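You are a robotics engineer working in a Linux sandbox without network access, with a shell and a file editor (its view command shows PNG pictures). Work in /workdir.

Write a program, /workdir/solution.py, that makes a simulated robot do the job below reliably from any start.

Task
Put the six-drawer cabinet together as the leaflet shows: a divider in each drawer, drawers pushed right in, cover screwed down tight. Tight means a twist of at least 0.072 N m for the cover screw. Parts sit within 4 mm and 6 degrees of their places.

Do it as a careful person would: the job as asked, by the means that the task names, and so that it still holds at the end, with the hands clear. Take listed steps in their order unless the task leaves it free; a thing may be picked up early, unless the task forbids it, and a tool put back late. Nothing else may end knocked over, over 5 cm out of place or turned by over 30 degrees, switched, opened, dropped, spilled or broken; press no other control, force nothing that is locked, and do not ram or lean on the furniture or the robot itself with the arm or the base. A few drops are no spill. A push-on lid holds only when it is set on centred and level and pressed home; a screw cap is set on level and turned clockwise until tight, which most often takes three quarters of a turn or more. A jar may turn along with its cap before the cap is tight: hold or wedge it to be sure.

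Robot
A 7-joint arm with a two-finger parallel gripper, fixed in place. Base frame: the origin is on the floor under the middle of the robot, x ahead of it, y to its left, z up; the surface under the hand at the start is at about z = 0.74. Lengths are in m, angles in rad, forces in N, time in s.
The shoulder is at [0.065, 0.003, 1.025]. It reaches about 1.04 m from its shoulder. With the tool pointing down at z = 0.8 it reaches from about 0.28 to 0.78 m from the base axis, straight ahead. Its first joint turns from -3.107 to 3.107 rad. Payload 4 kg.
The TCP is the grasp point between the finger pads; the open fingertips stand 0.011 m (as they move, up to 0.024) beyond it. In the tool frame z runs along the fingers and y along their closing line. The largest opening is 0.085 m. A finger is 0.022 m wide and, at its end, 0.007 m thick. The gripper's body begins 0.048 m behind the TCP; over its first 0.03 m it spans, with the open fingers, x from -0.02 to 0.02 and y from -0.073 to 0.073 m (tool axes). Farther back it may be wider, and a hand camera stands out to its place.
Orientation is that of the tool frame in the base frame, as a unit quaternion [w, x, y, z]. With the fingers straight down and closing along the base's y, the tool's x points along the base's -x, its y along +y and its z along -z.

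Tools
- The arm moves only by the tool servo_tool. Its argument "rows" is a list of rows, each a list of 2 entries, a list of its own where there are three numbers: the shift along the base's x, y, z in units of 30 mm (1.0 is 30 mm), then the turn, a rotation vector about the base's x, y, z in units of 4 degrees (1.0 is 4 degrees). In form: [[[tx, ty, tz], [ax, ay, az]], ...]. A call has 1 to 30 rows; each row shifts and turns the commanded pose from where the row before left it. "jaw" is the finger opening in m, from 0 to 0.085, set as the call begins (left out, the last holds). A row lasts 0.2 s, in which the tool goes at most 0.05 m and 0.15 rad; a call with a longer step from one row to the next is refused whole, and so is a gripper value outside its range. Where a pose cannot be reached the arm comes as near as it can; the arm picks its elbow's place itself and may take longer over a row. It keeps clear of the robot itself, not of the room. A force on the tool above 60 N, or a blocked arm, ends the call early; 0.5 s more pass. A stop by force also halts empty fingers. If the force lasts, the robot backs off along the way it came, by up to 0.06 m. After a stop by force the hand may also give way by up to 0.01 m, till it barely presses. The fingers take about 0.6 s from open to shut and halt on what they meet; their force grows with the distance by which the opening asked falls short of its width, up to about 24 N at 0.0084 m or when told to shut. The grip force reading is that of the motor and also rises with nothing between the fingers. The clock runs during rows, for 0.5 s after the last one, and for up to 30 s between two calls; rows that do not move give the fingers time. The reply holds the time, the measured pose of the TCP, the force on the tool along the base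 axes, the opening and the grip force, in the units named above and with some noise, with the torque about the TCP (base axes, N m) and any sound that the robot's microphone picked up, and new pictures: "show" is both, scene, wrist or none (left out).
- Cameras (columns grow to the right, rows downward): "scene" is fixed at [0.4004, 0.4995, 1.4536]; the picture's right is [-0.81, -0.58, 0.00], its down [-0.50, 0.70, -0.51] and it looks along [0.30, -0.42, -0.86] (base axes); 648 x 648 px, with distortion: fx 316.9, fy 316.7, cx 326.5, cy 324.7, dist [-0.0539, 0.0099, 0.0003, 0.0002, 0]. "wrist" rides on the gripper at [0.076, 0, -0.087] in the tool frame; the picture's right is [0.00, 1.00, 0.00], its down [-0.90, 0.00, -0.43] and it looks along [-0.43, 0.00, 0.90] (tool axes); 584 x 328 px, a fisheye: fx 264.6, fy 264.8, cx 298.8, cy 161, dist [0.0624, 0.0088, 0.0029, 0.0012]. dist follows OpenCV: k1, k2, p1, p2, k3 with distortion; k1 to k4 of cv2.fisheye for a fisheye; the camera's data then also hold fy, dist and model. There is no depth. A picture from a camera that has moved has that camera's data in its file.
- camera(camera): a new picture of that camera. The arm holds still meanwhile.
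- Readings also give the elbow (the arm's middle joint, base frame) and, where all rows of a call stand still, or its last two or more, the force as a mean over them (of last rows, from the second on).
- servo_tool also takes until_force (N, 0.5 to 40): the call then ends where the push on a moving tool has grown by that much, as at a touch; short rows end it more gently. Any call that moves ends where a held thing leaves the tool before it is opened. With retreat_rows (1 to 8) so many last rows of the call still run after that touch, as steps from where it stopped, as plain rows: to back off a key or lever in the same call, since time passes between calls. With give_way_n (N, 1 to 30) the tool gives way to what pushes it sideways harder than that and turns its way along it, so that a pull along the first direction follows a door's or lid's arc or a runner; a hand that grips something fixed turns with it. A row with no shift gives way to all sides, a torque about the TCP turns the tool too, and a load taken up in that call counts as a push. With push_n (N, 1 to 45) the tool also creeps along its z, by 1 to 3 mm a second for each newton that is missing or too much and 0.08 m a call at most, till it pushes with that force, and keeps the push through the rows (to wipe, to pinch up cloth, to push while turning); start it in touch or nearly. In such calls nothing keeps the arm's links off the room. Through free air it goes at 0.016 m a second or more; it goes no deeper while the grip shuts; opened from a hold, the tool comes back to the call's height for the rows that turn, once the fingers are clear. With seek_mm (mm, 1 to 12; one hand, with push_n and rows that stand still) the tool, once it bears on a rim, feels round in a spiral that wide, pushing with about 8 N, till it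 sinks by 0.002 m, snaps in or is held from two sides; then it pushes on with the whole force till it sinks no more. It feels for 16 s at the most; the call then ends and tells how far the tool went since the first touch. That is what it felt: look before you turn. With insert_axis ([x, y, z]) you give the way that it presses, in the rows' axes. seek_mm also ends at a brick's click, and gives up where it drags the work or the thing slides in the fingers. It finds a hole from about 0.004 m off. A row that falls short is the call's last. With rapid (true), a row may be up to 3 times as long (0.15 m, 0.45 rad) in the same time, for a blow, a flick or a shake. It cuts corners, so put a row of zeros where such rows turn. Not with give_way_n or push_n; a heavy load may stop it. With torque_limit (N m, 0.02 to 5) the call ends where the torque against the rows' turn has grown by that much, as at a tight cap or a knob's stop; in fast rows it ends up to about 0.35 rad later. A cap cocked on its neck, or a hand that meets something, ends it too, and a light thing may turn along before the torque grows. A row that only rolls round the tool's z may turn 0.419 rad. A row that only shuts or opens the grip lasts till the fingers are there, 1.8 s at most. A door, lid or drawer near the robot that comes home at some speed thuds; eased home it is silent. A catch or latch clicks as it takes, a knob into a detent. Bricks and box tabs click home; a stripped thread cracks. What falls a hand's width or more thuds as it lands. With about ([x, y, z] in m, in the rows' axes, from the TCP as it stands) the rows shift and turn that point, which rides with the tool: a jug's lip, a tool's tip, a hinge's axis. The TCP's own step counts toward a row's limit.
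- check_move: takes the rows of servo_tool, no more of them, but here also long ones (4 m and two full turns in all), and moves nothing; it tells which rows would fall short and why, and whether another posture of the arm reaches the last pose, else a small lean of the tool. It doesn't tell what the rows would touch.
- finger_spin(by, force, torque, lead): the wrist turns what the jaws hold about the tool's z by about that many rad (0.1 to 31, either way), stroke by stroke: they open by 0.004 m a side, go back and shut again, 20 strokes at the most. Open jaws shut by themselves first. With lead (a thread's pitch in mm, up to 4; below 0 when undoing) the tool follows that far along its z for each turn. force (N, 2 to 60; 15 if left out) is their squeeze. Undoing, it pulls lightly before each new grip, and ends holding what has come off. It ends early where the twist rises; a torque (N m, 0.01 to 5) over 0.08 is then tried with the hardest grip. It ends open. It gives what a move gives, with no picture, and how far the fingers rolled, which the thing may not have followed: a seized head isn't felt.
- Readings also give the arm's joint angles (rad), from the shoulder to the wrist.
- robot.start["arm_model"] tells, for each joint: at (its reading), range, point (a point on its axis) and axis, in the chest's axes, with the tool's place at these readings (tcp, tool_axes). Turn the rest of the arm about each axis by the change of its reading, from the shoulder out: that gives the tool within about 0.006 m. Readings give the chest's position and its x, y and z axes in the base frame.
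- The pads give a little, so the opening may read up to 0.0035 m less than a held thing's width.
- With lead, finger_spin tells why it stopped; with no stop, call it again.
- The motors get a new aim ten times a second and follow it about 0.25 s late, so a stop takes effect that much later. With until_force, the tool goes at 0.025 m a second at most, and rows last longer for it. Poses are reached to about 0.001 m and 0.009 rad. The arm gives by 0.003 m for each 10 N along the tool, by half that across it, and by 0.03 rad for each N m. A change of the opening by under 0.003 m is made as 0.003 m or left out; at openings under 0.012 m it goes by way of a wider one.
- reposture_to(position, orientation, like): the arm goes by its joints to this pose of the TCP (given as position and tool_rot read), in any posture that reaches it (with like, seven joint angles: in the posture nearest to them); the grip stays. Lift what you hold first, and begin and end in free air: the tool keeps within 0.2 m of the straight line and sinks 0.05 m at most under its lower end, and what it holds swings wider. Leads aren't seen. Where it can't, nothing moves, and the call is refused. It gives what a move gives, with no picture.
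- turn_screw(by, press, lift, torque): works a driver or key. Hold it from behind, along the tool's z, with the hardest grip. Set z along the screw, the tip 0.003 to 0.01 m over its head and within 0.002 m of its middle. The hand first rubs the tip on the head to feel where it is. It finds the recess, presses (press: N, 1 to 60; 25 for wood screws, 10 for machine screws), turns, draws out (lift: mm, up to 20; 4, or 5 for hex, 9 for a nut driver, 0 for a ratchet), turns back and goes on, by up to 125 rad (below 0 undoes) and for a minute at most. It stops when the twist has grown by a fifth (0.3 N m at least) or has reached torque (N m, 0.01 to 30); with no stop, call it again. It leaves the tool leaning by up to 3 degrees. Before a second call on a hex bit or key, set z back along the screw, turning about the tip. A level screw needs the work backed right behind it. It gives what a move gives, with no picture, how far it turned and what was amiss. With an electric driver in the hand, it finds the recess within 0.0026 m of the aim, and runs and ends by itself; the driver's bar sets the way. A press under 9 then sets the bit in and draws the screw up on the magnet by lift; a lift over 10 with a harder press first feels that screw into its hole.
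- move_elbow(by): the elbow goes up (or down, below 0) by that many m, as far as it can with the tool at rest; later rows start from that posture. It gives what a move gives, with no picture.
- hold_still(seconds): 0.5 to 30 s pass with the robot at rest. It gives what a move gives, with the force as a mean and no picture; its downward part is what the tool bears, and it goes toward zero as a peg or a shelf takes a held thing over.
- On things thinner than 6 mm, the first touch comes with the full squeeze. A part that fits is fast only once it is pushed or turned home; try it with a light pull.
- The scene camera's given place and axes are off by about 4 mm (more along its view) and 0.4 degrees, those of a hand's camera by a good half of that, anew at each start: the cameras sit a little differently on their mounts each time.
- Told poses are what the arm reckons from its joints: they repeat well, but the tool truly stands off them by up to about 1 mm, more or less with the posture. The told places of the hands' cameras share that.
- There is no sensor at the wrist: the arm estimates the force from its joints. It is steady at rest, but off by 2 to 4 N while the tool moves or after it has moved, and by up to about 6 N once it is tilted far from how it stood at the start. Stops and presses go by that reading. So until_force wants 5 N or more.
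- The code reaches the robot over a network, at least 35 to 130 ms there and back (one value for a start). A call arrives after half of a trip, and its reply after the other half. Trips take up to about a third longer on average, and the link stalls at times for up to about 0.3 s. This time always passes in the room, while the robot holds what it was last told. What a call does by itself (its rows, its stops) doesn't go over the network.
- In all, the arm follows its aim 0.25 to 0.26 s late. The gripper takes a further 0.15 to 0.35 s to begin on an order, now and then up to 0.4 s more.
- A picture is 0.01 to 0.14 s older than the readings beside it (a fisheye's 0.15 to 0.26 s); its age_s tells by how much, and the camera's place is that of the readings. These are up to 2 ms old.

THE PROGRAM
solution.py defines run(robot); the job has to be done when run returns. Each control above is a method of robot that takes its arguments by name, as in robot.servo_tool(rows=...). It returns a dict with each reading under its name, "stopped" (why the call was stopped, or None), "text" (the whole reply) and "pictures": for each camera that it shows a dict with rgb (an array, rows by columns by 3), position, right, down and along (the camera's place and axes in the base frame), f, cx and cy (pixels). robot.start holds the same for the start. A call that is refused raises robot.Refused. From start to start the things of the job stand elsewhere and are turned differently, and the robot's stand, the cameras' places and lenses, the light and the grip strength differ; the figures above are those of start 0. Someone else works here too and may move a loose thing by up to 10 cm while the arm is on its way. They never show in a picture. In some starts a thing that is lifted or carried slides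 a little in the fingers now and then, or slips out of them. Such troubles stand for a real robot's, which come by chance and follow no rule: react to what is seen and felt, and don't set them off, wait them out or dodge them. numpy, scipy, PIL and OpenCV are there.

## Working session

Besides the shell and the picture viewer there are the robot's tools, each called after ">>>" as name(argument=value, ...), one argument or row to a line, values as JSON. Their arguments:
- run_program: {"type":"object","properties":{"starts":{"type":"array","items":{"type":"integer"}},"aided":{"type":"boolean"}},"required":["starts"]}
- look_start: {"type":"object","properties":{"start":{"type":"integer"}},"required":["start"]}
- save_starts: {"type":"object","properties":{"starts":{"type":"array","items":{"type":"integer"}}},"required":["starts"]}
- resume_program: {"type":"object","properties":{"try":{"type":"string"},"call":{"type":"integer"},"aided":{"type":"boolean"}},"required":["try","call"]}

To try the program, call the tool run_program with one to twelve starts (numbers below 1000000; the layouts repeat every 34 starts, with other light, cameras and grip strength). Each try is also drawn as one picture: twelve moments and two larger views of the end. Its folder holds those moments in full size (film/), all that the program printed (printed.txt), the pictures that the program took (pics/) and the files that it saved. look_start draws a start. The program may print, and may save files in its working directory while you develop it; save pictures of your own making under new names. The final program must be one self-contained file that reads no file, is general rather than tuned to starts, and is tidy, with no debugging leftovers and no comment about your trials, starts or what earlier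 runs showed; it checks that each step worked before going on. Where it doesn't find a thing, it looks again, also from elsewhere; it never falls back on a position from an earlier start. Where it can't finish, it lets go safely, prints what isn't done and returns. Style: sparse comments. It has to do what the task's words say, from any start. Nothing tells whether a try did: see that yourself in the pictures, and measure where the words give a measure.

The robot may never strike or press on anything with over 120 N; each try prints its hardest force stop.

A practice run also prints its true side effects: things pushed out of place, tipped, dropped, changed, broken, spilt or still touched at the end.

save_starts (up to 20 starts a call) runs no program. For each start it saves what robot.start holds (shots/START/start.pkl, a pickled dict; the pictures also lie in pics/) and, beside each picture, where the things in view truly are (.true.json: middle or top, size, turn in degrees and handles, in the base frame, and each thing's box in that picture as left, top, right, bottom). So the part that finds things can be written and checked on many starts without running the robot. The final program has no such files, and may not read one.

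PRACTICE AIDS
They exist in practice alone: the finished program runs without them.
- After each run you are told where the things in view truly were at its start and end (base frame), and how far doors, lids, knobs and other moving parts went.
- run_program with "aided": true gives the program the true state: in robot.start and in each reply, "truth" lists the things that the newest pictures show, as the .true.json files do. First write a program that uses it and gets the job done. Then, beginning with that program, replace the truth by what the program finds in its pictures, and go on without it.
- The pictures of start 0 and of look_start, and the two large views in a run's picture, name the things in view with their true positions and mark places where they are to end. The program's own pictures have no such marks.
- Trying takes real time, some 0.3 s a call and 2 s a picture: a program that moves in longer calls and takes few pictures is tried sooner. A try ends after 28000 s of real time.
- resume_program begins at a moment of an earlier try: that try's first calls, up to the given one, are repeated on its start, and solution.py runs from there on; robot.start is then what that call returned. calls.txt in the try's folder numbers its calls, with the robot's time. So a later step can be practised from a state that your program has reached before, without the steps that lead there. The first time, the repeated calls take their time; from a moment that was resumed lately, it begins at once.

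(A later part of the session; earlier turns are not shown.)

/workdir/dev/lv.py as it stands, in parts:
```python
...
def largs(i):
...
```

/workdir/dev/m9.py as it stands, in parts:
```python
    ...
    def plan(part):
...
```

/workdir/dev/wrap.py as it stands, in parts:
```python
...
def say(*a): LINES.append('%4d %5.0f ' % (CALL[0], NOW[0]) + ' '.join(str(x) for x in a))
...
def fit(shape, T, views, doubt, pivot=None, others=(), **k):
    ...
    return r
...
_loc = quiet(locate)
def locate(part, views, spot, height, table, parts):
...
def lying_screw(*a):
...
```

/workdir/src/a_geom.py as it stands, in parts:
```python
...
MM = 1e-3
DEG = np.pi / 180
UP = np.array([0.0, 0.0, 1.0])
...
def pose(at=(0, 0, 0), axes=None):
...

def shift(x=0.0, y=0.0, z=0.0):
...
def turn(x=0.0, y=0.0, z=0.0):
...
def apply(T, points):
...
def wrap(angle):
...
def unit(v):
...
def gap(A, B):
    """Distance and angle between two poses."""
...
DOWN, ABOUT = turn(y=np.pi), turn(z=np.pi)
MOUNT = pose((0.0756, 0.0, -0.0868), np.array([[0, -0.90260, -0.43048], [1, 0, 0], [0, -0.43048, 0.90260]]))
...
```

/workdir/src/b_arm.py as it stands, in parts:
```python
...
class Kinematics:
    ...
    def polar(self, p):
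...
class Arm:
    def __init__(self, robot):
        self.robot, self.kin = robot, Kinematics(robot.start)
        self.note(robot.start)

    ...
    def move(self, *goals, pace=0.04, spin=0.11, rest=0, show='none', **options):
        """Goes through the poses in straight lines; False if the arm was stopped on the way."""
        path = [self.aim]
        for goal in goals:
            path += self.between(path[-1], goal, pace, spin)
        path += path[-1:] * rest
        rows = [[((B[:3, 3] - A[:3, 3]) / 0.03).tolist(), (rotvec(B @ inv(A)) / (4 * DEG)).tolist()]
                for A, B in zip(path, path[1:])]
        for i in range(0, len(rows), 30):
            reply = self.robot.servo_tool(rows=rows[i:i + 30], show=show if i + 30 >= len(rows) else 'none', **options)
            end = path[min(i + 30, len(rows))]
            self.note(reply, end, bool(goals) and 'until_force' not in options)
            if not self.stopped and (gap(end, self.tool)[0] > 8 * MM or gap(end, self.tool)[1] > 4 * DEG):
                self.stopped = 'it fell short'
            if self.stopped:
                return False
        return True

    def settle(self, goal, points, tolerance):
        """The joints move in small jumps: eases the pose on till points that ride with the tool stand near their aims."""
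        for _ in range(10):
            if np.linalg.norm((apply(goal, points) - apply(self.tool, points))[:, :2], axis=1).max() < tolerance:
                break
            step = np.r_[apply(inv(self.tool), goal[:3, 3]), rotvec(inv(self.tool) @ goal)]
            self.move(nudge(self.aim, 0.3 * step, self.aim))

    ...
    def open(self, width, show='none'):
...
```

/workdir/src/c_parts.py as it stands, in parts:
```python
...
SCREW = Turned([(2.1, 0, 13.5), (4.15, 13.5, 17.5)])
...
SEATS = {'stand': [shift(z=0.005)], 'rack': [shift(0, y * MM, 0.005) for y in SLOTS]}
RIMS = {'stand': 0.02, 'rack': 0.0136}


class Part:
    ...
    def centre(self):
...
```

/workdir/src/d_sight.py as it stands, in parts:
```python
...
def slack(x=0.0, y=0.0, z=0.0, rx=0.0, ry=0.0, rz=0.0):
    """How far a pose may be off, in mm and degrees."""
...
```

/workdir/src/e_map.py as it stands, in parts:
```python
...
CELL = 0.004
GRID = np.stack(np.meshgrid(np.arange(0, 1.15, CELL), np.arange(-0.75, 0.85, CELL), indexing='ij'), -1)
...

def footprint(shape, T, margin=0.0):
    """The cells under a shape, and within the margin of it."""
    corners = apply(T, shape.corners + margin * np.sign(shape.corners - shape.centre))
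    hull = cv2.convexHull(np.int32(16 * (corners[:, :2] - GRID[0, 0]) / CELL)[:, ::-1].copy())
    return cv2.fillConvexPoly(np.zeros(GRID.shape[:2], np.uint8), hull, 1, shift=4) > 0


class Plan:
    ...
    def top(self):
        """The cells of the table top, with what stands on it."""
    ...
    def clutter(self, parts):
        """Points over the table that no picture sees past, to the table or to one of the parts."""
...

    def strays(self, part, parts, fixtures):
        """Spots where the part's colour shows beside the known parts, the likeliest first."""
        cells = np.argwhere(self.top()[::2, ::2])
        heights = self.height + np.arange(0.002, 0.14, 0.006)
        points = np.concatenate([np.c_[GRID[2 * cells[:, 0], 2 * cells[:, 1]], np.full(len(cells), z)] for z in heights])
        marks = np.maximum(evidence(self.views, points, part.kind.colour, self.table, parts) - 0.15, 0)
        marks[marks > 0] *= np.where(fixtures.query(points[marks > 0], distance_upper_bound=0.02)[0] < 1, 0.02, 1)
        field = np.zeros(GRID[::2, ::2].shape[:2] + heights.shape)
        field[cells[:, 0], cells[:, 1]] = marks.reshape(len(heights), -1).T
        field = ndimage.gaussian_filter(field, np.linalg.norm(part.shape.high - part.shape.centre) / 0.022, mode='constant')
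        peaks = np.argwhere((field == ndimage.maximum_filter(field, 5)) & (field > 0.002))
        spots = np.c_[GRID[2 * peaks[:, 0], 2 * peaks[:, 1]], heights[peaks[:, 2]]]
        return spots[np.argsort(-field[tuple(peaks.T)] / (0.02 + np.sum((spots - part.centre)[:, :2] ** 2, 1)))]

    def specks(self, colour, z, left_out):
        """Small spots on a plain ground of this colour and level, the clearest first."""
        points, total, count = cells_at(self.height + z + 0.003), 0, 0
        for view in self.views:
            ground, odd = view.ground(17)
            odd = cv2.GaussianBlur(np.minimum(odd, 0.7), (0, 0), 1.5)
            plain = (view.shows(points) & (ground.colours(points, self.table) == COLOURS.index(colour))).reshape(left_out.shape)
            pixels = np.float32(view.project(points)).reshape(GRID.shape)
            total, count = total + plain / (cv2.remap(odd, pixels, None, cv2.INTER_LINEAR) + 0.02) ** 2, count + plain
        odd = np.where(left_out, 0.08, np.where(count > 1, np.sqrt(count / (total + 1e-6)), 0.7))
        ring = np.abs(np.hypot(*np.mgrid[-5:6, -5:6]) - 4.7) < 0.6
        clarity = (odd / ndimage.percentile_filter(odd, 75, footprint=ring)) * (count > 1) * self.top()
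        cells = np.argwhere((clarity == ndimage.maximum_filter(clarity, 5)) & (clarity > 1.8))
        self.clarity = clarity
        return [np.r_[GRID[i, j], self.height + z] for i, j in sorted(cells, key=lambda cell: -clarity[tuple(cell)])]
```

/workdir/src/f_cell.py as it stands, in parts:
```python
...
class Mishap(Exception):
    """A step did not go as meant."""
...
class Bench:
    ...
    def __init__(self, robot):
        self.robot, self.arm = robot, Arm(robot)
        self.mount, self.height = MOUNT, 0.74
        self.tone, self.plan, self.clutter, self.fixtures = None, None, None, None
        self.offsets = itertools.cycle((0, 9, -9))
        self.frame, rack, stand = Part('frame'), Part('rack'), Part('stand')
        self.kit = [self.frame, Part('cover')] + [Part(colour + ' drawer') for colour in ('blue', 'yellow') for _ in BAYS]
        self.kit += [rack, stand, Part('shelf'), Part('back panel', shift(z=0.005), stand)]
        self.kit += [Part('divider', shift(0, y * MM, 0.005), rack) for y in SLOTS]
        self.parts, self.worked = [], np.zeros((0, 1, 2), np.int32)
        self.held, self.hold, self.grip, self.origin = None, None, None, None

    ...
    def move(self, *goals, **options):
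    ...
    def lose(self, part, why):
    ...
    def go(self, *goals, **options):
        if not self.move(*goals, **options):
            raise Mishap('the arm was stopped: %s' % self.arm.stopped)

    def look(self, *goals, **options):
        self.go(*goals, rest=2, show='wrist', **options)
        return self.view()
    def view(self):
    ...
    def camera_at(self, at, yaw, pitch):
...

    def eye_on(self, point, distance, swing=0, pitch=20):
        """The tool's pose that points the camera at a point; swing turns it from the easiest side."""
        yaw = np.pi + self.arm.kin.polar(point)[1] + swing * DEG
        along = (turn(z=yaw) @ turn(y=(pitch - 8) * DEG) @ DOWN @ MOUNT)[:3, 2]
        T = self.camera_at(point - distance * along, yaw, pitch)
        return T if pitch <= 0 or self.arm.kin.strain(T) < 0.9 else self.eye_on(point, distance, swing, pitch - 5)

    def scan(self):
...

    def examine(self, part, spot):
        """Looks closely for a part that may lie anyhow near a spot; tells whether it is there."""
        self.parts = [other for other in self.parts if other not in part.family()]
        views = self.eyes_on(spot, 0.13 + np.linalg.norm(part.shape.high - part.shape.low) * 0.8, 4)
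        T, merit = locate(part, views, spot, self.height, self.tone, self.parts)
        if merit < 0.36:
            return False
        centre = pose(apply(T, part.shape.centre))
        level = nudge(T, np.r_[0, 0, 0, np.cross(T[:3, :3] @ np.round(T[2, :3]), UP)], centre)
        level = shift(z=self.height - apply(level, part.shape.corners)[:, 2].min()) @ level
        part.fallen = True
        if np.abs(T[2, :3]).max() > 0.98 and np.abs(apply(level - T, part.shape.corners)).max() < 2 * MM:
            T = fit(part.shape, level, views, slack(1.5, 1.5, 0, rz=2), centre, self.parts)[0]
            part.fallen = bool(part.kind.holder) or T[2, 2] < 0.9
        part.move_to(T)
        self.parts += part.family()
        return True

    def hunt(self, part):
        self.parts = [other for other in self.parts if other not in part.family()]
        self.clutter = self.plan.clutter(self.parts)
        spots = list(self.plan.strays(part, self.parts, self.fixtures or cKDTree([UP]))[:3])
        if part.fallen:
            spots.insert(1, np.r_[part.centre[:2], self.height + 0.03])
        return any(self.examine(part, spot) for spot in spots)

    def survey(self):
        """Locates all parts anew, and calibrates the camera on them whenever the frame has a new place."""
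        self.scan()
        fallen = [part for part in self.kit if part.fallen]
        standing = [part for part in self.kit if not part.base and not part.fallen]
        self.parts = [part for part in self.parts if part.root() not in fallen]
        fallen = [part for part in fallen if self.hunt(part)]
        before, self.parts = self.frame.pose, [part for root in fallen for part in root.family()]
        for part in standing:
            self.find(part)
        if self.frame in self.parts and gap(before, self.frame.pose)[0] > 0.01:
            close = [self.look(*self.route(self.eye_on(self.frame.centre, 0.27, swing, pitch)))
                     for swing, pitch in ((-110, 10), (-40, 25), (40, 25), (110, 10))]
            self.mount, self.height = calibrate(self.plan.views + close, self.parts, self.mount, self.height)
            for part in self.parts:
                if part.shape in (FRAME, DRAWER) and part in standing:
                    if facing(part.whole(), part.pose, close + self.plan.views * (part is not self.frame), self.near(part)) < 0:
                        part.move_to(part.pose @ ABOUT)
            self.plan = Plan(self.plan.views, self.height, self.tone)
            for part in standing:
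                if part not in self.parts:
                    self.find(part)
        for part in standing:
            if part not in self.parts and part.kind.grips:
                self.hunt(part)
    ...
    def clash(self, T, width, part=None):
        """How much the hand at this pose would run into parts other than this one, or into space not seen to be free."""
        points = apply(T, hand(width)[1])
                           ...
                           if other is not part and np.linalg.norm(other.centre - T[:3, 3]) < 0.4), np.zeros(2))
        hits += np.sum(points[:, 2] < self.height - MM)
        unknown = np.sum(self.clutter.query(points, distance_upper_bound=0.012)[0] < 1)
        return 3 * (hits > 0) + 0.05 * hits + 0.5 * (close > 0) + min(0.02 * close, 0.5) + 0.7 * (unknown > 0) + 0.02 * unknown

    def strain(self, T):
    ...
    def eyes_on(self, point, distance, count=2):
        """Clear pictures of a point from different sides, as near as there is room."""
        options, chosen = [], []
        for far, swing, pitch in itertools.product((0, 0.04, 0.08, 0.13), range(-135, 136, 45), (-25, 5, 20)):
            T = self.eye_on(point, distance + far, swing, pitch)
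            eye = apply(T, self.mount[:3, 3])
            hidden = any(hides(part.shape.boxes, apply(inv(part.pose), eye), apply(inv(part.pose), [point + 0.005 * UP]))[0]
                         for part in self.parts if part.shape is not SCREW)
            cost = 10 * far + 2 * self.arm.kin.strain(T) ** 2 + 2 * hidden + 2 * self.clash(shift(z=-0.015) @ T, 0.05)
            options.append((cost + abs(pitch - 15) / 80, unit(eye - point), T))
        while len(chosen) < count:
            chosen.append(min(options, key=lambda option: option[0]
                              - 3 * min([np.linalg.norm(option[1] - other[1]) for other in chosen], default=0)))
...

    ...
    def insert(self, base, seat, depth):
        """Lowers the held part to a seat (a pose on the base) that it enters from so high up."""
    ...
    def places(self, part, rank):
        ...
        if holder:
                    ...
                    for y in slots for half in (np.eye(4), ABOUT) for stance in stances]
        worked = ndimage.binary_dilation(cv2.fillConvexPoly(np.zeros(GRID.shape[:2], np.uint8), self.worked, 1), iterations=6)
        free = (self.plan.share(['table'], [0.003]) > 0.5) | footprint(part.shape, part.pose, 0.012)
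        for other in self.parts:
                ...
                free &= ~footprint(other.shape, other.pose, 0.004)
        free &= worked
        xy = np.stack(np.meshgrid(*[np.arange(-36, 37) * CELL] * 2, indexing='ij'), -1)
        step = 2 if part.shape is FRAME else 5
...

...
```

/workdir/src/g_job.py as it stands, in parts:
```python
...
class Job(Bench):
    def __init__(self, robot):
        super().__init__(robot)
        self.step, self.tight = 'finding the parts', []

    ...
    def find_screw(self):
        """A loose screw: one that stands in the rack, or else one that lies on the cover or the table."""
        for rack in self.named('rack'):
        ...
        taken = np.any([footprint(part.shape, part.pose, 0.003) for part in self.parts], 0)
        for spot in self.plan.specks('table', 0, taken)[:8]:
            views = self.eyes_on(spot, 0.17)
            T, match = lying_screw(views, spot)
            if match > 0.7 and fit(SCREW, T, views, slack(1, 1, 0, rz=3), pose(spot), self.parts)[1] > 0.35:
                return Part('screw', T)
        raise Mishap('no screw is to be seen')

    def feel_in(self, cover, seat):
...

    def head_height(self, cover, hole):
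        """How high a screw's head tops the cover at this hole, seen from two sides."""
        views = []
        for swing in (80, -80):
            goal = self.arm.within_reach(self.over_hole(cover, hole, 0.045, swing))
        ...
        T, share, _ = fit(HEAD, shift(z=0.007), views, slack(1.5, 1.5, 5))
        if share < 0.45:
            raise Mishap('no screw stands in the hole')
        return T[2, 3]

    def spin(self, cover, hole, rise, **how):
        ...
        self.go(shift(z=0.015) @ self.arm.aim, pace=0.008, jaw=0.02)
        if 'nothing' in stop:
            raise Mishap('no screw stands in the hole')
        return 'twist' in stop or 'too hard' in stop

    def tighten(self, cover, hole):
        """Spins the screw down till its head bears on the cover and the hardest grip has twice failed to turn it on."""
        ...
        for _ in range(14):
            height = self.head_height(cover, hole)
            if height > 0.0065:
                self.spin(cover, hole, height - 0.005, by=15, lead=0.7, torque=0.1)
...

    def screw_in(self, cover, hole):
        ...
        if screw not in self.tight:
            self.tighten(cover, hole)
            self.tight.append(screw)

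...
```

```bash
cd /workdir && cat dev/wrap.py dev/m9.py dev/s.sh build.sh dev/lv.py; ls runs | tail
```

```text
# ---- dev logging
import pickle, traceback, time
FUSE = [None]; JOB = [None]; PLAN = [lambda part: None]; LOG = []; LINES = []; CALL = [0]; TRUTH = [None]; NOW = [0]
def say(*a): LINES.append('%4d %5.0f ' % (CALL[0], NOW[0]) + ' '.join(str(x) for x in a))
def six(D): return '(%.1f %.1f %.1f | %.1f %.1f %.1f)' % (*(D[:3, 3] * 1e3), *(rotvec(D) / DEG))
SHN = {id(v): k for k, v in list(globals().items()) if isinstance(v, Shape)}
class Spy:
    def __init__(s, r): s.r = r; s.start = r.start; s.Refused = r.Refused
    def drop(s, k):
        rows = k['rows']
        if FUSE[0] >= len(rows): FUSE[0] -= len(rows); return s.r.servo_tool(**k)
        n, FUSE[0] = FUSE[0], None; Z = [[[0, 0, 0], [0, 0, 0]]]
        if n: s.r.servo_tool(**dict(k, rows=rows[:n], show='none')); CALL[0] += 1
        s.r.servo_tool(rows=(rows[n:n + 3] + Z * 3)[:3], jaw=min(0.085, JOB[0].grip.width + 0.012), until_force=10) if 'until_force' in k else s.r.servo_tool(rows=(rows[n:n + 3] + Z * 3)[:3], jaw=min(0.085, JOB[0].grip.width + 0.012))
        s.r.servo_tool(rows=Z * 3); CALL[0] += 2
        rep = s.r.servo_tool(rows=Z, jaw=0, show=k.get('show', 'none')); rep['stopped'] = 'INJECTED at z %.0f' % (rep['position'][2] * 1e3 - 740); return rep
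    def __getattr__(s, n):
        f = getattr(s.r, n)
        def g(**k):
            try: rep = s.drop(k) if n == 'servo_tool' and FUSE[0] is not None and JOB[0].held and 'jaw' not in k else f(**k)
            except s.Refused as e: say('REFUSED', n, str(e)[:200]); raise
            CALL[0] += 1; NOW[0] = rep.get('time', NOW[0])
            if rep.get('truth'): TRUTH[0] = rep['truth']; LOG.append(('truth', CALL[0], rep['truth']))
            for p in (rep.get('pictures') or {}).values(): p['call'] = CALL[0]
            extra = [l for l in rep.get('text', '').split('\n') if not l.startswith(('time', 'position', 'tool_rot', 'force:', 'torque:', 'width', 'grasp_force', 'joint angles', 'elbow', 'chest', 'truth', 'pictures', 'picture', 'mean force', 'joints allow')) and l.strip()]
            if 'as much as was asked' in (rep.get('stopped') or ''): say('  touch', rep['stopped'][11:17], 'z%.1f' % (rep['position'][2] * 1e3 - 740))
            elif rep.get('stopped') or extra: say('  !', n, 'z%.0f' % (rep.get('position', [0, 0, 0])[2] * 1e3 - 740), (rep.get('stopped') or '')[:60], '|'.join(e for e in extra if not e.startswith('stopped'))[:130])
            LOG.append(('call', CALL[0], n, k, {a: b for a, b in rep.items() if a not in ('pictures', 'truth', 'text')}))
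            return rep
        return g
_View = View.__init__
def _vi(s, picture, *a, **k):
    _View(s, picture, *a, **k); s.call = picture.get('call', 0)
    LOG.append(('view', s.call, {a: b for a, b in picture.items() if a != 'rgb'}, s.width))
View.__init__ = _vi
_fit = fit; QUIET = [0]
def nm(sh): return SHN.get(id(sh)) or (sh.boxes, sh.points, sh.tangents)
def lab(sh): return SHN.get(id(sh), 'whole%d' % len(sh.boxes))
def fit(shape, T, views, doubt, pivot=None, others=(), **k):
    r = _fit(shape, T, views, doubt, pivot, others, **k); P = T if pivot is None else pivot
    if not QUIET[0]:
        say('   fit', len(LOG), lab(shape), six(inv(P) @ r[0] @ inv(T) @ P), '%.2f/%d' % r[1:3])
        LOG.append(('fit', CALL[0], nm(shape), T, [(v.call, v.camera) for v in views], doubt, pivot, [(SHN.get(id(o.shape)), o.pose) for o in others], r))
    return r
def quiet(f):
    def g(*a, **k):
        QUIET[0] += 1
        try: return f(*a, **k)
        finally: QUIET[0] -= 1
    return g
_fh = quiet(fit_held)
def fit_held(shape, T, view, pivot, others):
    r = _fh(shape, T, view, pivot, others); P = pivot
    say('   HELD', len(LOG), SHN.get(id(shape)), six(inv(P) @ r[0] @ inv(T) @ P), '%.2f/%d' % r[1:3])
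    LOG.append(('fit', CALL[0], SHN.get(id(shape)), T, [(view.call, view.camera)], None, pivot, [(SHN.get(id(o.shape)), o.pose) for o in others], r))
    return r
_pe = plate_end
def plate_end(*a):
    r = _pe(*a); say('   end %.1f' % (r * 1e3)); return r
_cal = quiet(calibrate)
def calibrate(*a):
    r = _cal(*a); say('calibrate', six(inv(MOUNT) @ r[0]), round(r[1], 4)); return r
_facing = facing
def facing(shape, *a):
    r = _facing(shape, *a)
    if not QUIET[0]: say('   facing', SHN.get(id(shape)), round(r, 2))
    return r
_find = quiet(Bench.find)
def _c(s, part, *a):
    r = _find(s, part, *a); T = part.pose; FOUND.append('%s %.2f(%.0f,%.0f,%.0f)' % (part.name[:5], r, T[0, 3] * 1e3, T[1, 3] * 1e3, yaw_of(T) / DEG)); return r
Bench.find = _c; FOUND = []
_sv = Bench.survey
def _s(s, *a):
    try: return _sv(s, *a)
    finally: say('found', ' '.join(FOUND)); FOUND.clear()
Bench.survey = _s
_move = Arm.move
def _m(s, *g, **k):
    r = _move(s, *g, **k)
    if g and VERBOSE: say('   mv', 'err', six(inv(pose(g[-1][:3, 3])) @ s.tool @ inv(pose(axes=g[-1][:3, :3]))), 'z%.1f' % (s.tool[2, 3] * 1e3 - 740), 'F', s.force.round(1).tolist(), 'w%.1f' % (s.width * 1e3), 'q%.1f %.1f' % (s.joints[2], s.joints[6]))
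    return r
Arm.move = _m
_settle = Arm.settle
def _st(s, goal, points, tol):
    global VERBOSE
    c, v, VERBOSE = CALL[0], VERBOSE, 0; e = lambda: np.linalg.norm((apply(goal, points) - apply(s.tool, points))[:, :2], axis=1).max() * 1e3
    a = e(); r = _settle(s, goal, points, tol); VERBOSE = v; say('   settle %.2f -> %.2f in %d' % (a, e(), CALL[0] - c)); return r
Arm.settle = _st
def trace(cls, n):
    f = getattr(cls, n)
    def g(s, *a, **k):
        JOB[0] = s
        if n in ('install', 'screw_in') and not s.held and not (LOG[-1][0] == 'snap'): LOG.append(('snap', CALL[0], snap(s)))
        if n == 'take': FUSE[0] = None; a[0].t0 = NOW[0]
        if n != 'install': say(n, *[x.name if isinstance(x, Part) else x if isinstance(x, (str, int)) else 'w%.0f c%.2f %s' % (x.width * 1e3, x.cost, x.sort) if isinstance(x, Grip) else '' for x in a])
        c = CALL[0]
        try: r = f(s, *a, **k)
        except Mishap as e:
            if not hasattr(e, 'said'): e.said = 1; say('  MISHAP in', n, e)
            raise
        if n == 'take': FUSE[0] = PLAN[0](a[0])
        if n == 'release': FUSE[0] = None
        if n == 'install' and CALL[0] > c: say('  => ', r.name, six(inv(s.frame.pose) @ r.pose))
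        return r
    setattr(cls, n, g)
for n in ('take', 'insert', 'release', 'install', 'fetch', 'put_back', 'lay_down', 'recover', 'set_down', 'screw_in', 'tighten', 'find_screw', 'feel_in', 'transfer', 'inspect', 'push_in', 'hunt'):
    trace(Job, n)
_loc = quiet(locate)
def locate(part, views, spot, height, table, parts):
    t = time.process_time(); r = _loc(part, views, spot, height, table, parts)
    say('LOCATE', len(LOG), part.name, 'spot', (spot * 1e3).round().tolist(), 'at', (apply(r[0], part.shape.centre) * 1e3).round(1).tolist(), 'up', r[0][2, :3].round(2).tolist(), 'merit %.2f' % r[1], '%.0fs' % (time.process_time() - t))
    LOG.append(('locate', CALL[0], part.name, [(v.call, v.camera) for v in views], spot, height, table, [(p.name, p.pose) for p in parts], r))
    return r
_hh = Job.head_height
def _h(s, *a):
    r = _hh(s, *a); say('head', r and round(r * 1e3, 1)); return r
Job.head_height = _h
_ls = lying_screw
def lying_screw(*a):
    r = _ls(*a); say('   lying', apply(r[0], SCREW.centre)[:2].round(4).tolist(), round(np.arctan2(r[0][1, 2], r[0][0, 2]) / DEG), round(float(r[1]), 2)); return r
_sp = Plan.specks
def _k(s, *a):
    r = _sp(s, *a); say('specks', [(round(float(s.clarity[round(p[0] / CELL), round((p[1] + .75) / CELL)]), 1), *p[:2].round(3).tolist()) for p in r[:8]]); return r
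Plan.specks = _k
def snap(J):
    al = list(dict.fromkeys(J.kit + J.parts))
    return dict(mount=J.mount, height=J.height, tone=J.tone, worked=J.worked, clutter=np.float16(J.fixtures.data), tight=[al.index(p) for p in J.tight],
                parts=[(p.name, p.pose, al.index(p.base) if p.base else -1, p.fallen, p in J.parts) for p in al])
def unsnap(robot, S):
    J = Job(robot); J.mount, J.height, J.tone, J.worked, J.clutter = S['mount'], S['height'], S['tone'], S['worked'], cKDTree(np.float64(S['clutter']))
    al = J.kit + [Part(p[0]) for p in S['parts'][len(J.kit):]]; J.fixtures = J.clutter; J.tight = [al[i] for i in S['tight']]
    for p, (n, T, b, f, k) in zip(al, S['parts']): p.pose, p.fallen = T, f; p.rest_on(al[b] if b >= 0 else None)
    J.parts = [p for p, r in zip(al, S['parts']) if r[4]]; return J
_sv2 = Bench.survey
def _s2(s):
    if s.fixtures is not None: LOG.append(('snap', CALL[0], snap(s)))
    return _sv2(s)
Bench.survey = _s2
_print = print
def print(*a): say('PRINT', *a); _print(*a)
_run = run
def run(robot):
    t = time.process_time()
    try: (MAIN if 'MAIN' in globals() else _run)(Spy(robot))
    except Exception: say('END', ' '.join(traceback.format_exc().split())[-500:]); _print(LINES[-1][-70:])
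    say('cpu', round(time.process_time() - t))
    open('log.txt', 'w').write('\n'.join(LINES) + '\n'); pickle.dump(LOG, open('log.pkl', 'wb'))
def MAIN(robot):
    rng = np.random.default_rng(int(abs(robot.start['pictures']['wrist']['f'] * 1000)))
    seen = set()
    def plan(part):
        if part in seen or part.name == 'frame': return None
        seen.add(part)
        return int(rng.integers(0, 45)) if rng.random() < {'divider': .7, 'blue drawer': .5, 'yellow drawer': .5}.get(part.name, .8) else None
    PLAN[0] = plan
    J = Job(robot); J.survey()
    d = Part('divider', J.named('rack')[0].pose @ shift(0, -0.1, 0))
    for _, P in J.places(d, 1):
        at = np.r_[P[:2, 3], J.height]; yaw = np.pi + J.arm.kin.polar(at)[1] + 60 * DEG
        G = [pose(at) @ turn(z=yaw) @ turn(y=l * DEG) @ DOWN for l in (0, 30, 45, 0)]
        G = [shift(z=J.height - apply(T, hand(0.045)[1])[:, 2].min()) @ T for T in G]
        if max(J.strain(T) + J.clash(shift(z=.002) @ T, 0.045) for T in G) < 0.6: break
    for T in G:
        J.go(*J.route(shift(z=0.008) @ T), jaw=0.045); J.move(shift(z=-0.008) @ T, pace=0.001, until_force=5)
        say('CORNER', round((apply(J.arm.tool, hand(J.arm.width)[1])[:, 2].min() - J.height) * 1e3, 2), J.arm.force.round(1))
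    J.recover_ = J.recover
    J.recover = lambda t: t and J.recover_(t)
    say('RESULT', J.work(), J.step); J.withdraw()
#!/bin/bash
# short summary of runs
for d in "$@"; do for r in /workdir/runs/$d; do echo "== $(basename $r)"; grep -E "${G:-MISHAP|  !|REFUSED|Error|Mishap:|fetch|cpu}" $r/log.txt | grep -vE 'MISHAP in (install|fetch)' | cut -c1-${W:-130} | head -${N:-14}; done; done
#!/bin/bash
# build.sh final | dev [extra.py]
cd /workdir
if [ "$1" = final ]; then cat src/*.py > solution.py; else (cat src/*.py; echo "VERBOSE = ${V:-0}"; cat dev/wrap.py $2) > solution.py; fi
python -c "import ast;ast.parse(open('solution.py').read())" && wc -l solution.py
# lv.py run scale half idx...  overlay of logged locate() results
exec(open('/workdir/dev/fv.py').read())
def largs(i):
    _,call,name,vs,spot,h,tone,parts,r=LOG[i]
    return Part(name),[view(*v) for v in vs],spot,h,tone,[Part(n,T) for n,T in parts],r
def lshow(part,V,T,parts,half,sc,txt):
    out=[]
    for v in V:
        u=v.project(apply(T,part.shape.centre)).round().astype(int); x=int(np.clip(u[0],half,584-half)); y=int(np.clip(u[1],half,328-half))
        out.append(draw(v,[(part.shape,T)],(x-half,y-half,x+half,y+half),sc,txt,parts))
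    return out
if sys.argv[0].endswith('lv.py'):
    ims=[]
    for a in sys.argv[3:]:
        if 'start' in a: load(a); continue
        part,V,spot,h,tone,parts,r=largs(int(a)); ims+=lshow(part,V,r[0],parts,int(sys.argv[2]),float(sys.argv[1]),a)
    sheet(ims,4)
021_start0
022_start0
022_start1
023_start0
024_start0
024_start1
025_start0
025_start3
026_start4
026_start5
```

```bash
cd /workdir && cp -r src v/src_0101_0025 && python - <<'E'
import re
def sub(f,a,b,n=1):
    s=open(f).read(); assert s.count(a)>=1,(f,a); open(f,'w').write(s.replace(a,b) if n==0 else s.replace(a,b,n))
f='src/f_cell.py'
sub(f,'''        if not self.move(*goals, **options):
            raise Mishap('the arm was stopped: %s' % self.arm.stopped)
''','''        if not self.move(*goals, **options):
            why = self.arm.stopped
            self.move(*self.arm.way_back(), pace=0.02)
            raise Mishap('the arm was stopped: %s' % why)
''')
sub(f,'''    def eye_on(self, point, distance, swing=0, pitch=20):
        """The tool's pose that points the camera at a point; swing turns it from the easiest side."""
        yaw = np.pi + self.arm.kin.polar(point)[1] + swing * DEG
        along = (turn(z=yaw) @ turn(y=(pitch - 8) * DEG) @ DOWN @ MOUNT)[:3, 2]
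        T = self.camera_at(point - distance * along, yaw, pitch)
        return T if pitch <= 0 or self.arm.kin.strain(T) < 0.9 else self.eye_on(point, distance, swing, pitch - 5)
''','''    def eye_on(self, point, distance, swing=0, pitch=20, above=-8):
        """The tool's pose that shows a point so many degrees above the picture's middle; swing turns it from the easiest side."""
        yaw = np.pi + self.arm.kin.polar(point)[1] + swing * DEG
        along = (turn(z=yaw) @ turn(y=(pitch + above) * DEG) @ DOWN @ MOUNT)[:3, 2]
        T = self.camera_at(point - distance * along, yaw, pitch)
        return T if pitch <= 0 or self.arm.kin.strain(T) < 0.9 else self.eye_on(point, distance, swing, pitch - 5, above)
''')
sub(f,'''    def examine(self, part, spot):''','''    def examine(self, part, spot, far_views=()):''')
sub(f,'''        T, merit = locate(part, views, spot, self.height, self.tone, self.parts)
        if merit < 0.36:''','''        T, merit = locate(part, views, list(far_views), spot, self.height, self.tone, self.parts)
        if merit < 0.5:''')
sub(f,'''        spots = list(self.plan.strays(part, self.parts, self.fixtures or cKDTree([UP]))[:3])
        if part.fallen:
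            spots.insert(1, np.r_[part.centre[:2], self.height + 0.03])
        return any(self.examine(part, spot) for spot in spots)
''','''        spots = list(self.plan.strays(part, self.parts, self.fixtures or cKDTree([UP]), self.workplace(0.14))[:3])
        if part.fallen:
            spots.insert(1, np.r_[part.centre[:2], self.height + 0.03])
        return any(self.examine(part, spot, self.plan.views) for spot in spots)

    def workplace(self, margin):
        """The cells within the margin of the area where parts have stood."""
        for part in self.parts:
            corners = (apply(part.pose, part.shape.corners)[:, :2] - GRID[0, 0]) / CELL
            self.worked = cv2.convexHull(np.concatenate([self.worked, np.int32(corners[:, None, ::-1])]))
        if not len(self.worked):
            raise Mishap('no part is to be seen')
        outside = cv2.fillConvexPoly(np.ones(GRID.shape[:2], np.uint8), self.worked, 0)
        return cv2.distanceTransform(outside, cv2.DIST_L2, 5) < margin / CELL
''')
sub(f,'''        for part in standing:
            if part not in self.parts and part.kind.grips:
                self.hunt(part)
        self.clutter = self.plan.clutter(self.parts)
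        self.fixtures = self.fixtures or self.clutter
        for part in self.parts:
            corners = (apply(part.pose, part.shape.corners)[:, :2] - GRID[0, 0]) / CELL
            self.worked = cv2.convexHull(np.concatenate([self.worked, np.int32(corners[:, None, ::-1])]))
''','''        self.room = ndimage.binary_dilation(self.plan.top(), iterations=10) & self.workplace(0.25) | self.workplace(0.1)
        self.room |= np.linalg.norm(GRID - self.arm.kin.shoulder[:2], axis=2) < 0.4
        for part in standing:
            if part not in self.parts and part.kind.grips:
                self.hunt(part)
        self.clutter = self.plan.clutter(self.parts)
        self.fixtures = self.fixtures or self.clutter
''')
sub(f,'''        hits += np.sum(points[:, 2] < self.height - MM)
''','''        hits += np.sum((points[:, 2] < self.height - MM) | ~self.room[cells_under(points)])
''')
sub(f,'''        self.tone, self.plan, self.clutter, self.fixtures = None, None, None, None
''','''        self.tone, self.plan, self.room, self.clutter, self.fixtures = None, None, None, None, None
''')
sub(f,'''range(-135, 136, 45), (-25, 5, 20)):
            T = self.eye_on(point, distance + far, swing, pitch)
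''','''range(-135, 136, 45), (-35, -12, 10)):
            T = self.eye_on(point, distance + far, swing, pitch, 9)
''')
sub(f,'''            options.append((cost + abs(pitch - 15) / 80, unit(eye - point), T))
        while len(chosen) < count:
''','''            if self.arm.kin.strain(T) < 1 and clash < 3:
                options.append((cost + abs(pitch) / 80, unit(eye - point), T))
        if not options:
            raise Mishap('there is no room to look closely')
        while len(chosen) < count:
''')
sub(f,'''            cost = 10 * far + 2 * self.arm.kin.strain(T) ** 2 + 2 * hidden + 2 * self.clash(shift(z=-0.015) @ T, 0.05)
''','''            clash = self.clash(shift(z=-0.015) @ T, 0.05)
            cost = 10 * far + 2 * self.arm.kin.strain(T) ** 2 + 2 * hidden + 2 * clash
''')
sub(f,'''        worked = ndimage.binary_dilation(cv2.fillConvexPoly(np.zeros(GRID.shape[:2], np.uint8), self.worked, 1), iterations=6)
''','')
sub(f,'''        free &= worked
''','''        free &= self.workplace(0.02)
''')
f='src/e_map.py'
sub(f,'''def footprint(''','''def cells_under(points):
    cells = np.clip(np.rint((points[:, :2] - GRID[0, 0]) / CELL).astype(int), 0, np.array(GRID.shape[:2]) - 1)
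    return cells[:, 0], cells[:, 1]


def footprint(''')
sub(f,'''    def strays(self, part, parts, fixtures):
        """Spots where the part's colour shows beside the known parts, the likeliest first."""
        cells = np.argwhere(self.top()[::2, ::2])''','''    def strays(self, part, parts, fixtures, area):
        """Spots in the area where the part's colour shows beside the known parts, the likeliest first."""
        cells = np.argwhere((self.top() & area)[::2, ::2])''')
f='src/b_arm.py'
sub(f,'''        path += path[-1:] * rest
''','''        self.path = path = path + path[-1:] * rest
''')
sub(f,'''    def settle(self''','''    def way_back(self):
        """The last few poses that the tool has passed, the latest first."""
        passed = np.argmin([np.dot(gap(T, self.tool), (1, 0.2)) for T in self.path])
        return self.path[max(0, passed - 4):passed][::-1]

    def settle(self''')
sub(f,'''        self.robot, self.kin = robot, Kinematics(robot.start)
''','''        self.robot, self.kin, self.path = robot, Kinematics(robot.start), []
''')
f='dev/wrap.py'
sub(f,'''def locate(part, views, spot, height, table, parts):
    t = time.process_time(); r = _loc(part, views, spot, height, table, parts)''','''def locate(part, views, far, spot, height, table, parts):
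    t = time.process_time(); r = _loc(part, views, far, spot, height, table, parts)''')
sub(f,'''[(p.name, p.pose) for p in parts], r))''','''[(p.name, p.pose) for p in parts], r, [(v.call, v.camera) for v in far]))''')
sub(f,"worked=J.worked, clutter","worked=J.worked, room=J.room, clutter")
sub(f,"J.fixtures = J.clutter;","J.fixtures = J.clutter; J.room = S['room'];")
sub('dev/lv.py',"parts,r=LOG[i]","parts,r=LOG[i][:9]; FAR[:]=[view(*v) for v in (LOG[i][9] if len(LOG[i])>9 else [])]")
sub('dev/lv.py',"def largs(i):","FAR=[]\ndef largs(i):")
E
cat dev/q14.py dev/fv.py; sed -n '/def survey/,/def clash/p' src/f_cell.py
```

```text
exec(open('/workdir/dev/lv.py').read())
ims=[]
for run,ids in (('026_start4',(133,150,237,396,428)),('026_start5',(124,139,329,154))):
    load(run)
    for i in ids:
        part,V,spot,h,tone,parts,r=largs(i); t=time.time()
        T,m=locate(part,V,[],spot,h,tone,parts); print(i,(apply(T,part.shape.centre)*1e3).round(1),T[2,:3].round(2),round(m,2),round(time.time()-t,1))
        ims+=lshow(part,V[:2],T,parts,110,1.2,str(i))
sheet(ims,6)
# fv.py run scale cols box(x0,y0,x1,y1|auto|full) idx...   overlay logged fits (cN = plain picture of call N)
exec(open('/workdir/dev/lib.py').read())
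def load(run):
    global LOG,PIC
    import os
    d=glob.glob(f'/workdir/runs/*{run}')[-1] if not os.path.isdir(run) else run
    LOG=pickle.load(open(d+'/log.pkl','rb')); PIC={e[1]:(e[2],e[3],d) for e in LOG if e[0]=='view'}
def view(call,cam=None):
    p,w,d=PIC[call]; p=dict(p); f=sorted(glob.glob(d+'/pics/*_wrist.png')); calls=sorted(PIC)
    best=[x for x in f if np.allclose(json.load(open(x[:-3]+'json'))['position'],p['position'],atol=6e-5)] if len(f)!=len(calls)+1 else [f[calls.index(call)+1]]
    p['rgb']=cv2.imread(best[0])[:,:,::-1].copy(); v=View(p,w,MOUNT); v.call=call
    if cam is not None: v.camera=cam
    return v
class O:
    def __init__(s,n,T): s.shape=globals()[n]; s.pose=T
def args(i):
    _,call,n,T,vs,doubt,pivot,oth,r=LOG[i]
    if isinstance(n,str): sh=globals()[n]
    else: sh=copy.copy(FRAME); sh.boxes,sh.points,sh.tangents=n
    return sh,T,[view(*v) for v in vs],doubt,pivot,[O(*o) for o in oth],r
def draw(v,items,box,sc,text='',others=()):
    x0,y0,x1,y1=box; im=v.image[y0:y1,x0:x1,::-1]; im=(im/np.percentile(im,99))**0.7
    im=cv2.resize(np.clip(im*255,0,255).astype(np.uint8),None,fx=sc,fy=sc,interpolation=cv2.INTER_CUBIC)
    for sh,T in items:
        e=Edges(v,sh,T,others,2); e.match(0.7); m=e.weights*np.exp(-np.linalg.norm(e.found-e.pixels,axis=1)**2)
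        for u,k in zip(e.pixels,m): cv2.circle(im,tuple(np.round(((u-[x0,y0]+0.5)*sc-0.5)*16).astype(int)),14,(0,255,0) if k>.4 else (0,0,255),-1,cv2.LINE_AA,4)
    cv2.putText(im,text,(5,18),0,0.6,(0,0,255),2); return im
def sheet(ims,cols,out='/workdir/v/a.png'):
    while len(ims)%cols: ims.append(np.zeros_like(ims[0]))
    cv2.imwrite(out,np.vstack([np.hstack(ims[i:i+cols]) for i in range(0,len(ims),cols)]))
if __name__=='__main__' and sys.argv[0].endswith('fv.py'):
    load(sys.argv[1]); sc=float(sys.argv[2]); box=(0,0,584,328) if sys.argv[4]=='full' else tuple(map(int,sys.argv[4].split(','))); ims=[]
    for a in sys.argv[5:]:
        if a[0]=='c': ims.append(draw(view(int(a[1:])),[],box,sc,a))
        else:
            A=[args(int(i)) for i in a.split('+')]; ims.append(draw(A[0][2][0],[(q[0],q[6][0]) for q in A],box,sc,a,A[0][5] if len(A)==1 else ()))
    sheet(ims,int(sys.argv[3]))
    def survey(self):
        """Locates all parts anew, and calibrates the camera on them whenever the frame has a new place."""
        self.scan()
        fallen = [part for part in self.kit if part.fallen]
        standing = [part for part in self.kit if not part.base and not part.fallen]
        self.parts = [part for part in self.parts if part.root() not in fallen]
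        fallen = [part for part in fallen if self.hunt(part)]
        before, self.parts = self.frame.pose, [part for root in fallen for part in root.family()]
        for part in standing:
            self.find(part)
        if self.frame in self.parts and gap(before, self.frame.pose)[0] > 0.01:
            close = [self.look(*self.route(self.eye_on(self.frame.centre, 0.27, swing, pitch)))
                     for swing, pitch in ((-110, 10), (-40, 25), (40, 25), (110, 10))]
            self.mount, self.height = calibrate(self.plan.views + close, self.parts, self.mount, self.height)
            for part in self.parts:
                if part.shape in (FRAME, DRAWER) and part in standing:
                    if facing(part.whole(), part.pose, close + self.plan.views * (part is not self.frame), self.near(part)) < 0:
                        part.move_to(part.pose @ ABOUT)
            self.plan = Plan(self.plan.views, self.height, self.tone)
            for part in standing:
                if part not in self.parts:
                    self.find(part)
        self.room = ndimage.binary_dilation(self.plan.top(), iterations=10) & self.workplace(0.25) | self.workplace(0.1)
        self.room |= np.linalg.norm(GRID - self.arm.kin.shoulder[:2], axis=2) < 0.4
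        for part in standing:
            if part not in self.parts and part.kind.grips:
                self.hunt(part)
        self.clutter = self.plan.clutter(self.parts)
        self.fixtures = self.fixtures or self.clutter

    def clash(self, T, width, part=None):
```

```bash
cd /workdir && grep -n "way_back\|workplace\|self.room\|far_views" src/*.py | head -30 && ./build.sh final && python -c "import solution" && sed -n '/def eyes_on/,/def ways_to/p' src/f_cell.py
```

```text
src/b_arm.py:114:    def way_back(self):
src/d_sight.py:369:def locate(part, views, far_views, spot, height, table, parts):
src/d_sight.py:377:    field = evidence(views + far_views, points, part.kind.colour, table, parts)
src/f_cell.py:28:        self.tone, self.plan, self.room, self.clutter, self.fixtures = None, None, None, None, None
src/f_cell.py:61:            self.move(*self.arm.way_back(), pace=0.02)
src/f_cell.py:148:    def examine(self, part, spot, far_views=()):
src/f_cell.py:152:        T, merit = locate(part, views, list(far_views), spot, self.height, self.tone, self.parts)
src/f_cell.py:169:        spots = list(self.plan.strays(part, self.parts, self.fixtures or cKDTree([UP]), self.workplace(0.14))[:3])
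src/f_cell.py:174:    def workplace(self, margin):
src/f_cell.py:206:        self.room = ndimage.binary_dilation(self.plan.top(), iterations=10) & self.workplace(0.25) | self.workplace(0.1)
src/f_cell.py:207:        self.room |= np.linalg.norm(GRID - self.arm.kin.shoulder[:2], axis=2) < 0.4
src/f_cell.py:219:        hits += np.sum((points[:, 2] < self.height - MM) | ~self.room[cells_under(points)])
src/f_cell.py:462:        free &= self.workplace(0.02)
src/g_job.py:56:        if not self.frame.load and not self.roomy(self.frame.pose, 0.012):
src/g_job.py:57:            self.fetch(self.frame, lambda place: 0 if self.roomy(place, 0.025) else np.inf)
1856 solution.py
    def eyes_on(self, point, distance, count=2):
        """Clear pictures of a point from different sides, as near as there is room."""
        options, chosen = [], []
        for far, swing, pitch in itertools.product((0, 0.04, 0.08, 0.13), range(-135, 136, 45), (-35, -12, 10)):
            T = self.eye_on(point, distance + far, swing, pitch, 9)
            eye = apply(T, self.mount[:3, 3])
            hidden = any(hides(part.shape.boxes, apply(inv(part.pose), eye), apply(inv(part.pose), [point + 0.005 * UP]))[0]
                         for part in self.parts if part.shape is not SCREW)
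            clash = self.clash(shift(z=-0.015) @ T, 0.05)
            cost = 10 * far + 2 * self.arm.kin.strain(T) ** 2 + 2 * hidden + 2 * clash
            if self.arm.kin.strain(T) < 1 and clash < 3:
                options.append((cost + abs(pitch) / 80, unit(eye - point), T))
        if not options:
            raise Mishap('there is no room to look closely')
        while len(chosen) < count:
            chosen.append(min(options, key=lambda option: option[0]
                              - 3 * min([np.linalg.norm(option[1] - other[1]) for other in chosen], default=0)))
        return [self.look(*self.route(T), jaw=0.05) for T in sorted((option[2] for option in chosen), key=self.arm.kin.winding)]

    def ways_to(self, part, seats):
```

```bash
cd /workdir && python - <<'E'
def sub(f,a,b,n=1):
    s=open(f).read(); assert s.count(a)>=1,(f,a); open(f,'w').write(s.replace(a,b,n))
f='src/g_job.py'
sub(f,'''        """A loose screw: one that stands in the rack, or else one that lies on the cover or the table."""''','''        """A loose screw: one that stands in the rack, or else one that lies on the table or on a part."""''')
sub(f,'''        for spot in self.plan.specks('table', 0, taken)[:8]:
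            views = self.eyes_on(spot, 0.17)
            T, match = lying_screw(views, spot)
            if match > 0.7 and fit(SCREW, T, views, slack(1, 1, 0, rz=3), pose(spot), self.parts)[1] > 0.35:
                return Part('screw', T)
        raise Mishap('no screw is to be seen')
''','''        specks = self.plan.specks('table', 0, taken | ~self.workplace(0.16))
        for part in self.parts:
            if part.name in TOPS:
                z = part.pose[2, 3] + TOPS[part.name] - self.height
                specks += self.plan.specks(part.kind.colour, z, ~footprint(part.shape, part.pose))
        doubtful = []
        for _, spot in sorted(specks, key=lambda speck: -speck[0] / (1 + sum(np.linalg.norm(speck[1] - old) < 0.01 for old in self.blanks)))[:6]:
            views = self.eyes_on(spot, 0.16)
            T, match = lying_screw(views, spot)
            if fit(SCREW, T, views, slack(1, 1, 0, rz=3), pose(spot), self.parts)[1] > 0.35:
                doubtful.append((match, T))
                if match > 0.8:
                    break
            self.blanks.append(spot)
        match, T = max(doubtful, key=lambda option: option[0], default=(0, None))
        if match < 0.65:
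            raise Mishap('no screw is to be seen')
        return Part('screw', T)
''')
sub(f,"self.step, self.tight = 'finding the parts', []","self.step, self.tight, self.blanks = 'finding the parts', [], []")
sub(f,'''        if share < 0.45:
            raise Mishap('no screw stands in the hole')
        return T[2, 3]
''','''        return T[2, 3] if share > 0.45 else None
''')
sub(f,'''        if 'nothing' in stop:
            raise Mishap('no screw stands in the hole')
        return 'twist' in stop or 'too hard' in stop

    def tighten(self, cover, hole):''','''        if 'nothing' in stop:
            raise Mishap('the fingers have missed the screw')
        return 'twist' in stop or 'too hard' in stop

    def tighten(self, screw, cover, hole):''')
sub(f,'''            height = self.head_height(cover, hole)
            if height > 0.0065:''','''            height = self.head_height(cover, hole, (80, -80)) or self.head_height(cover, hole, (-40, 30, 110))
            if not height:
                self.lose(screw, 'does not stand in its hole')
            if height > 0.0065:''')
sub(f,'''    def head_height(self, cover, hole):
        """How high a screw's head tops the cover at this hole, seen from two sides."""
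        views = []
        for swing in (80, -80):''','''    def head_height(self, cover, hole, swings):
        """How high a screw's head tops the cover at this hole, seen from these sides; None if there is none."""
        views = []
        for swing in swings:''')
sub(f,"self.tighten(cover, hole)","self.tighten(screw, cover, hole)")
f='src/e_map.py'
sub(f,'''        """Small spots on a plain ground of this colour and level, the clearest first."""''','''        """Small spots on a plain ground of this colour and level, each after its clarity."""''')
sub(f,'''(count > 1) * self.top()''','''(count > 1) * self.top() * ~left_out''')
sub(f,'''        self.clarity = clarity
        return [np.r_[GRID[i, j], self.height + z] for i, j in sorted(cells, key=lambda cell: -clarity[tuple(cell)])]''','''        return [(clarity[i, j], np.r_[GRID[i, j], self.height + z]) for i, j in cells]''')
sub('src/c_parts.py',"RIMS = {'stand': 0.02, 'rack': 0.0136}\n","TOPS = {'stand': 0.02, 'rack': 0.0136, 'cover': 0.007}\n")
s=open('src/f_cell.py').read().replace('RIMS','TOPS'); open('src/f_cell.py','w').write(s)
sub('dev/wrap.py',"""say('specks', [(round(float(s.clarity[round(p[0] / CELL), round((p[1] + .75) / CELL)]), 1), *p[:2].round(3).tolist()) for p in r[:8]])""","""say('specks', a[0], [(round(float(c), 1), *p[:2].round(3).tolist()) for c, p in sorted(r, key=lambda x: -x[0])[:6]])""")
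E
grep -n RIMS src/* dev/wrap.py; V=0 ./build.sh dev ""; python -c "import solution"
```

```text
2017 solution.py
```

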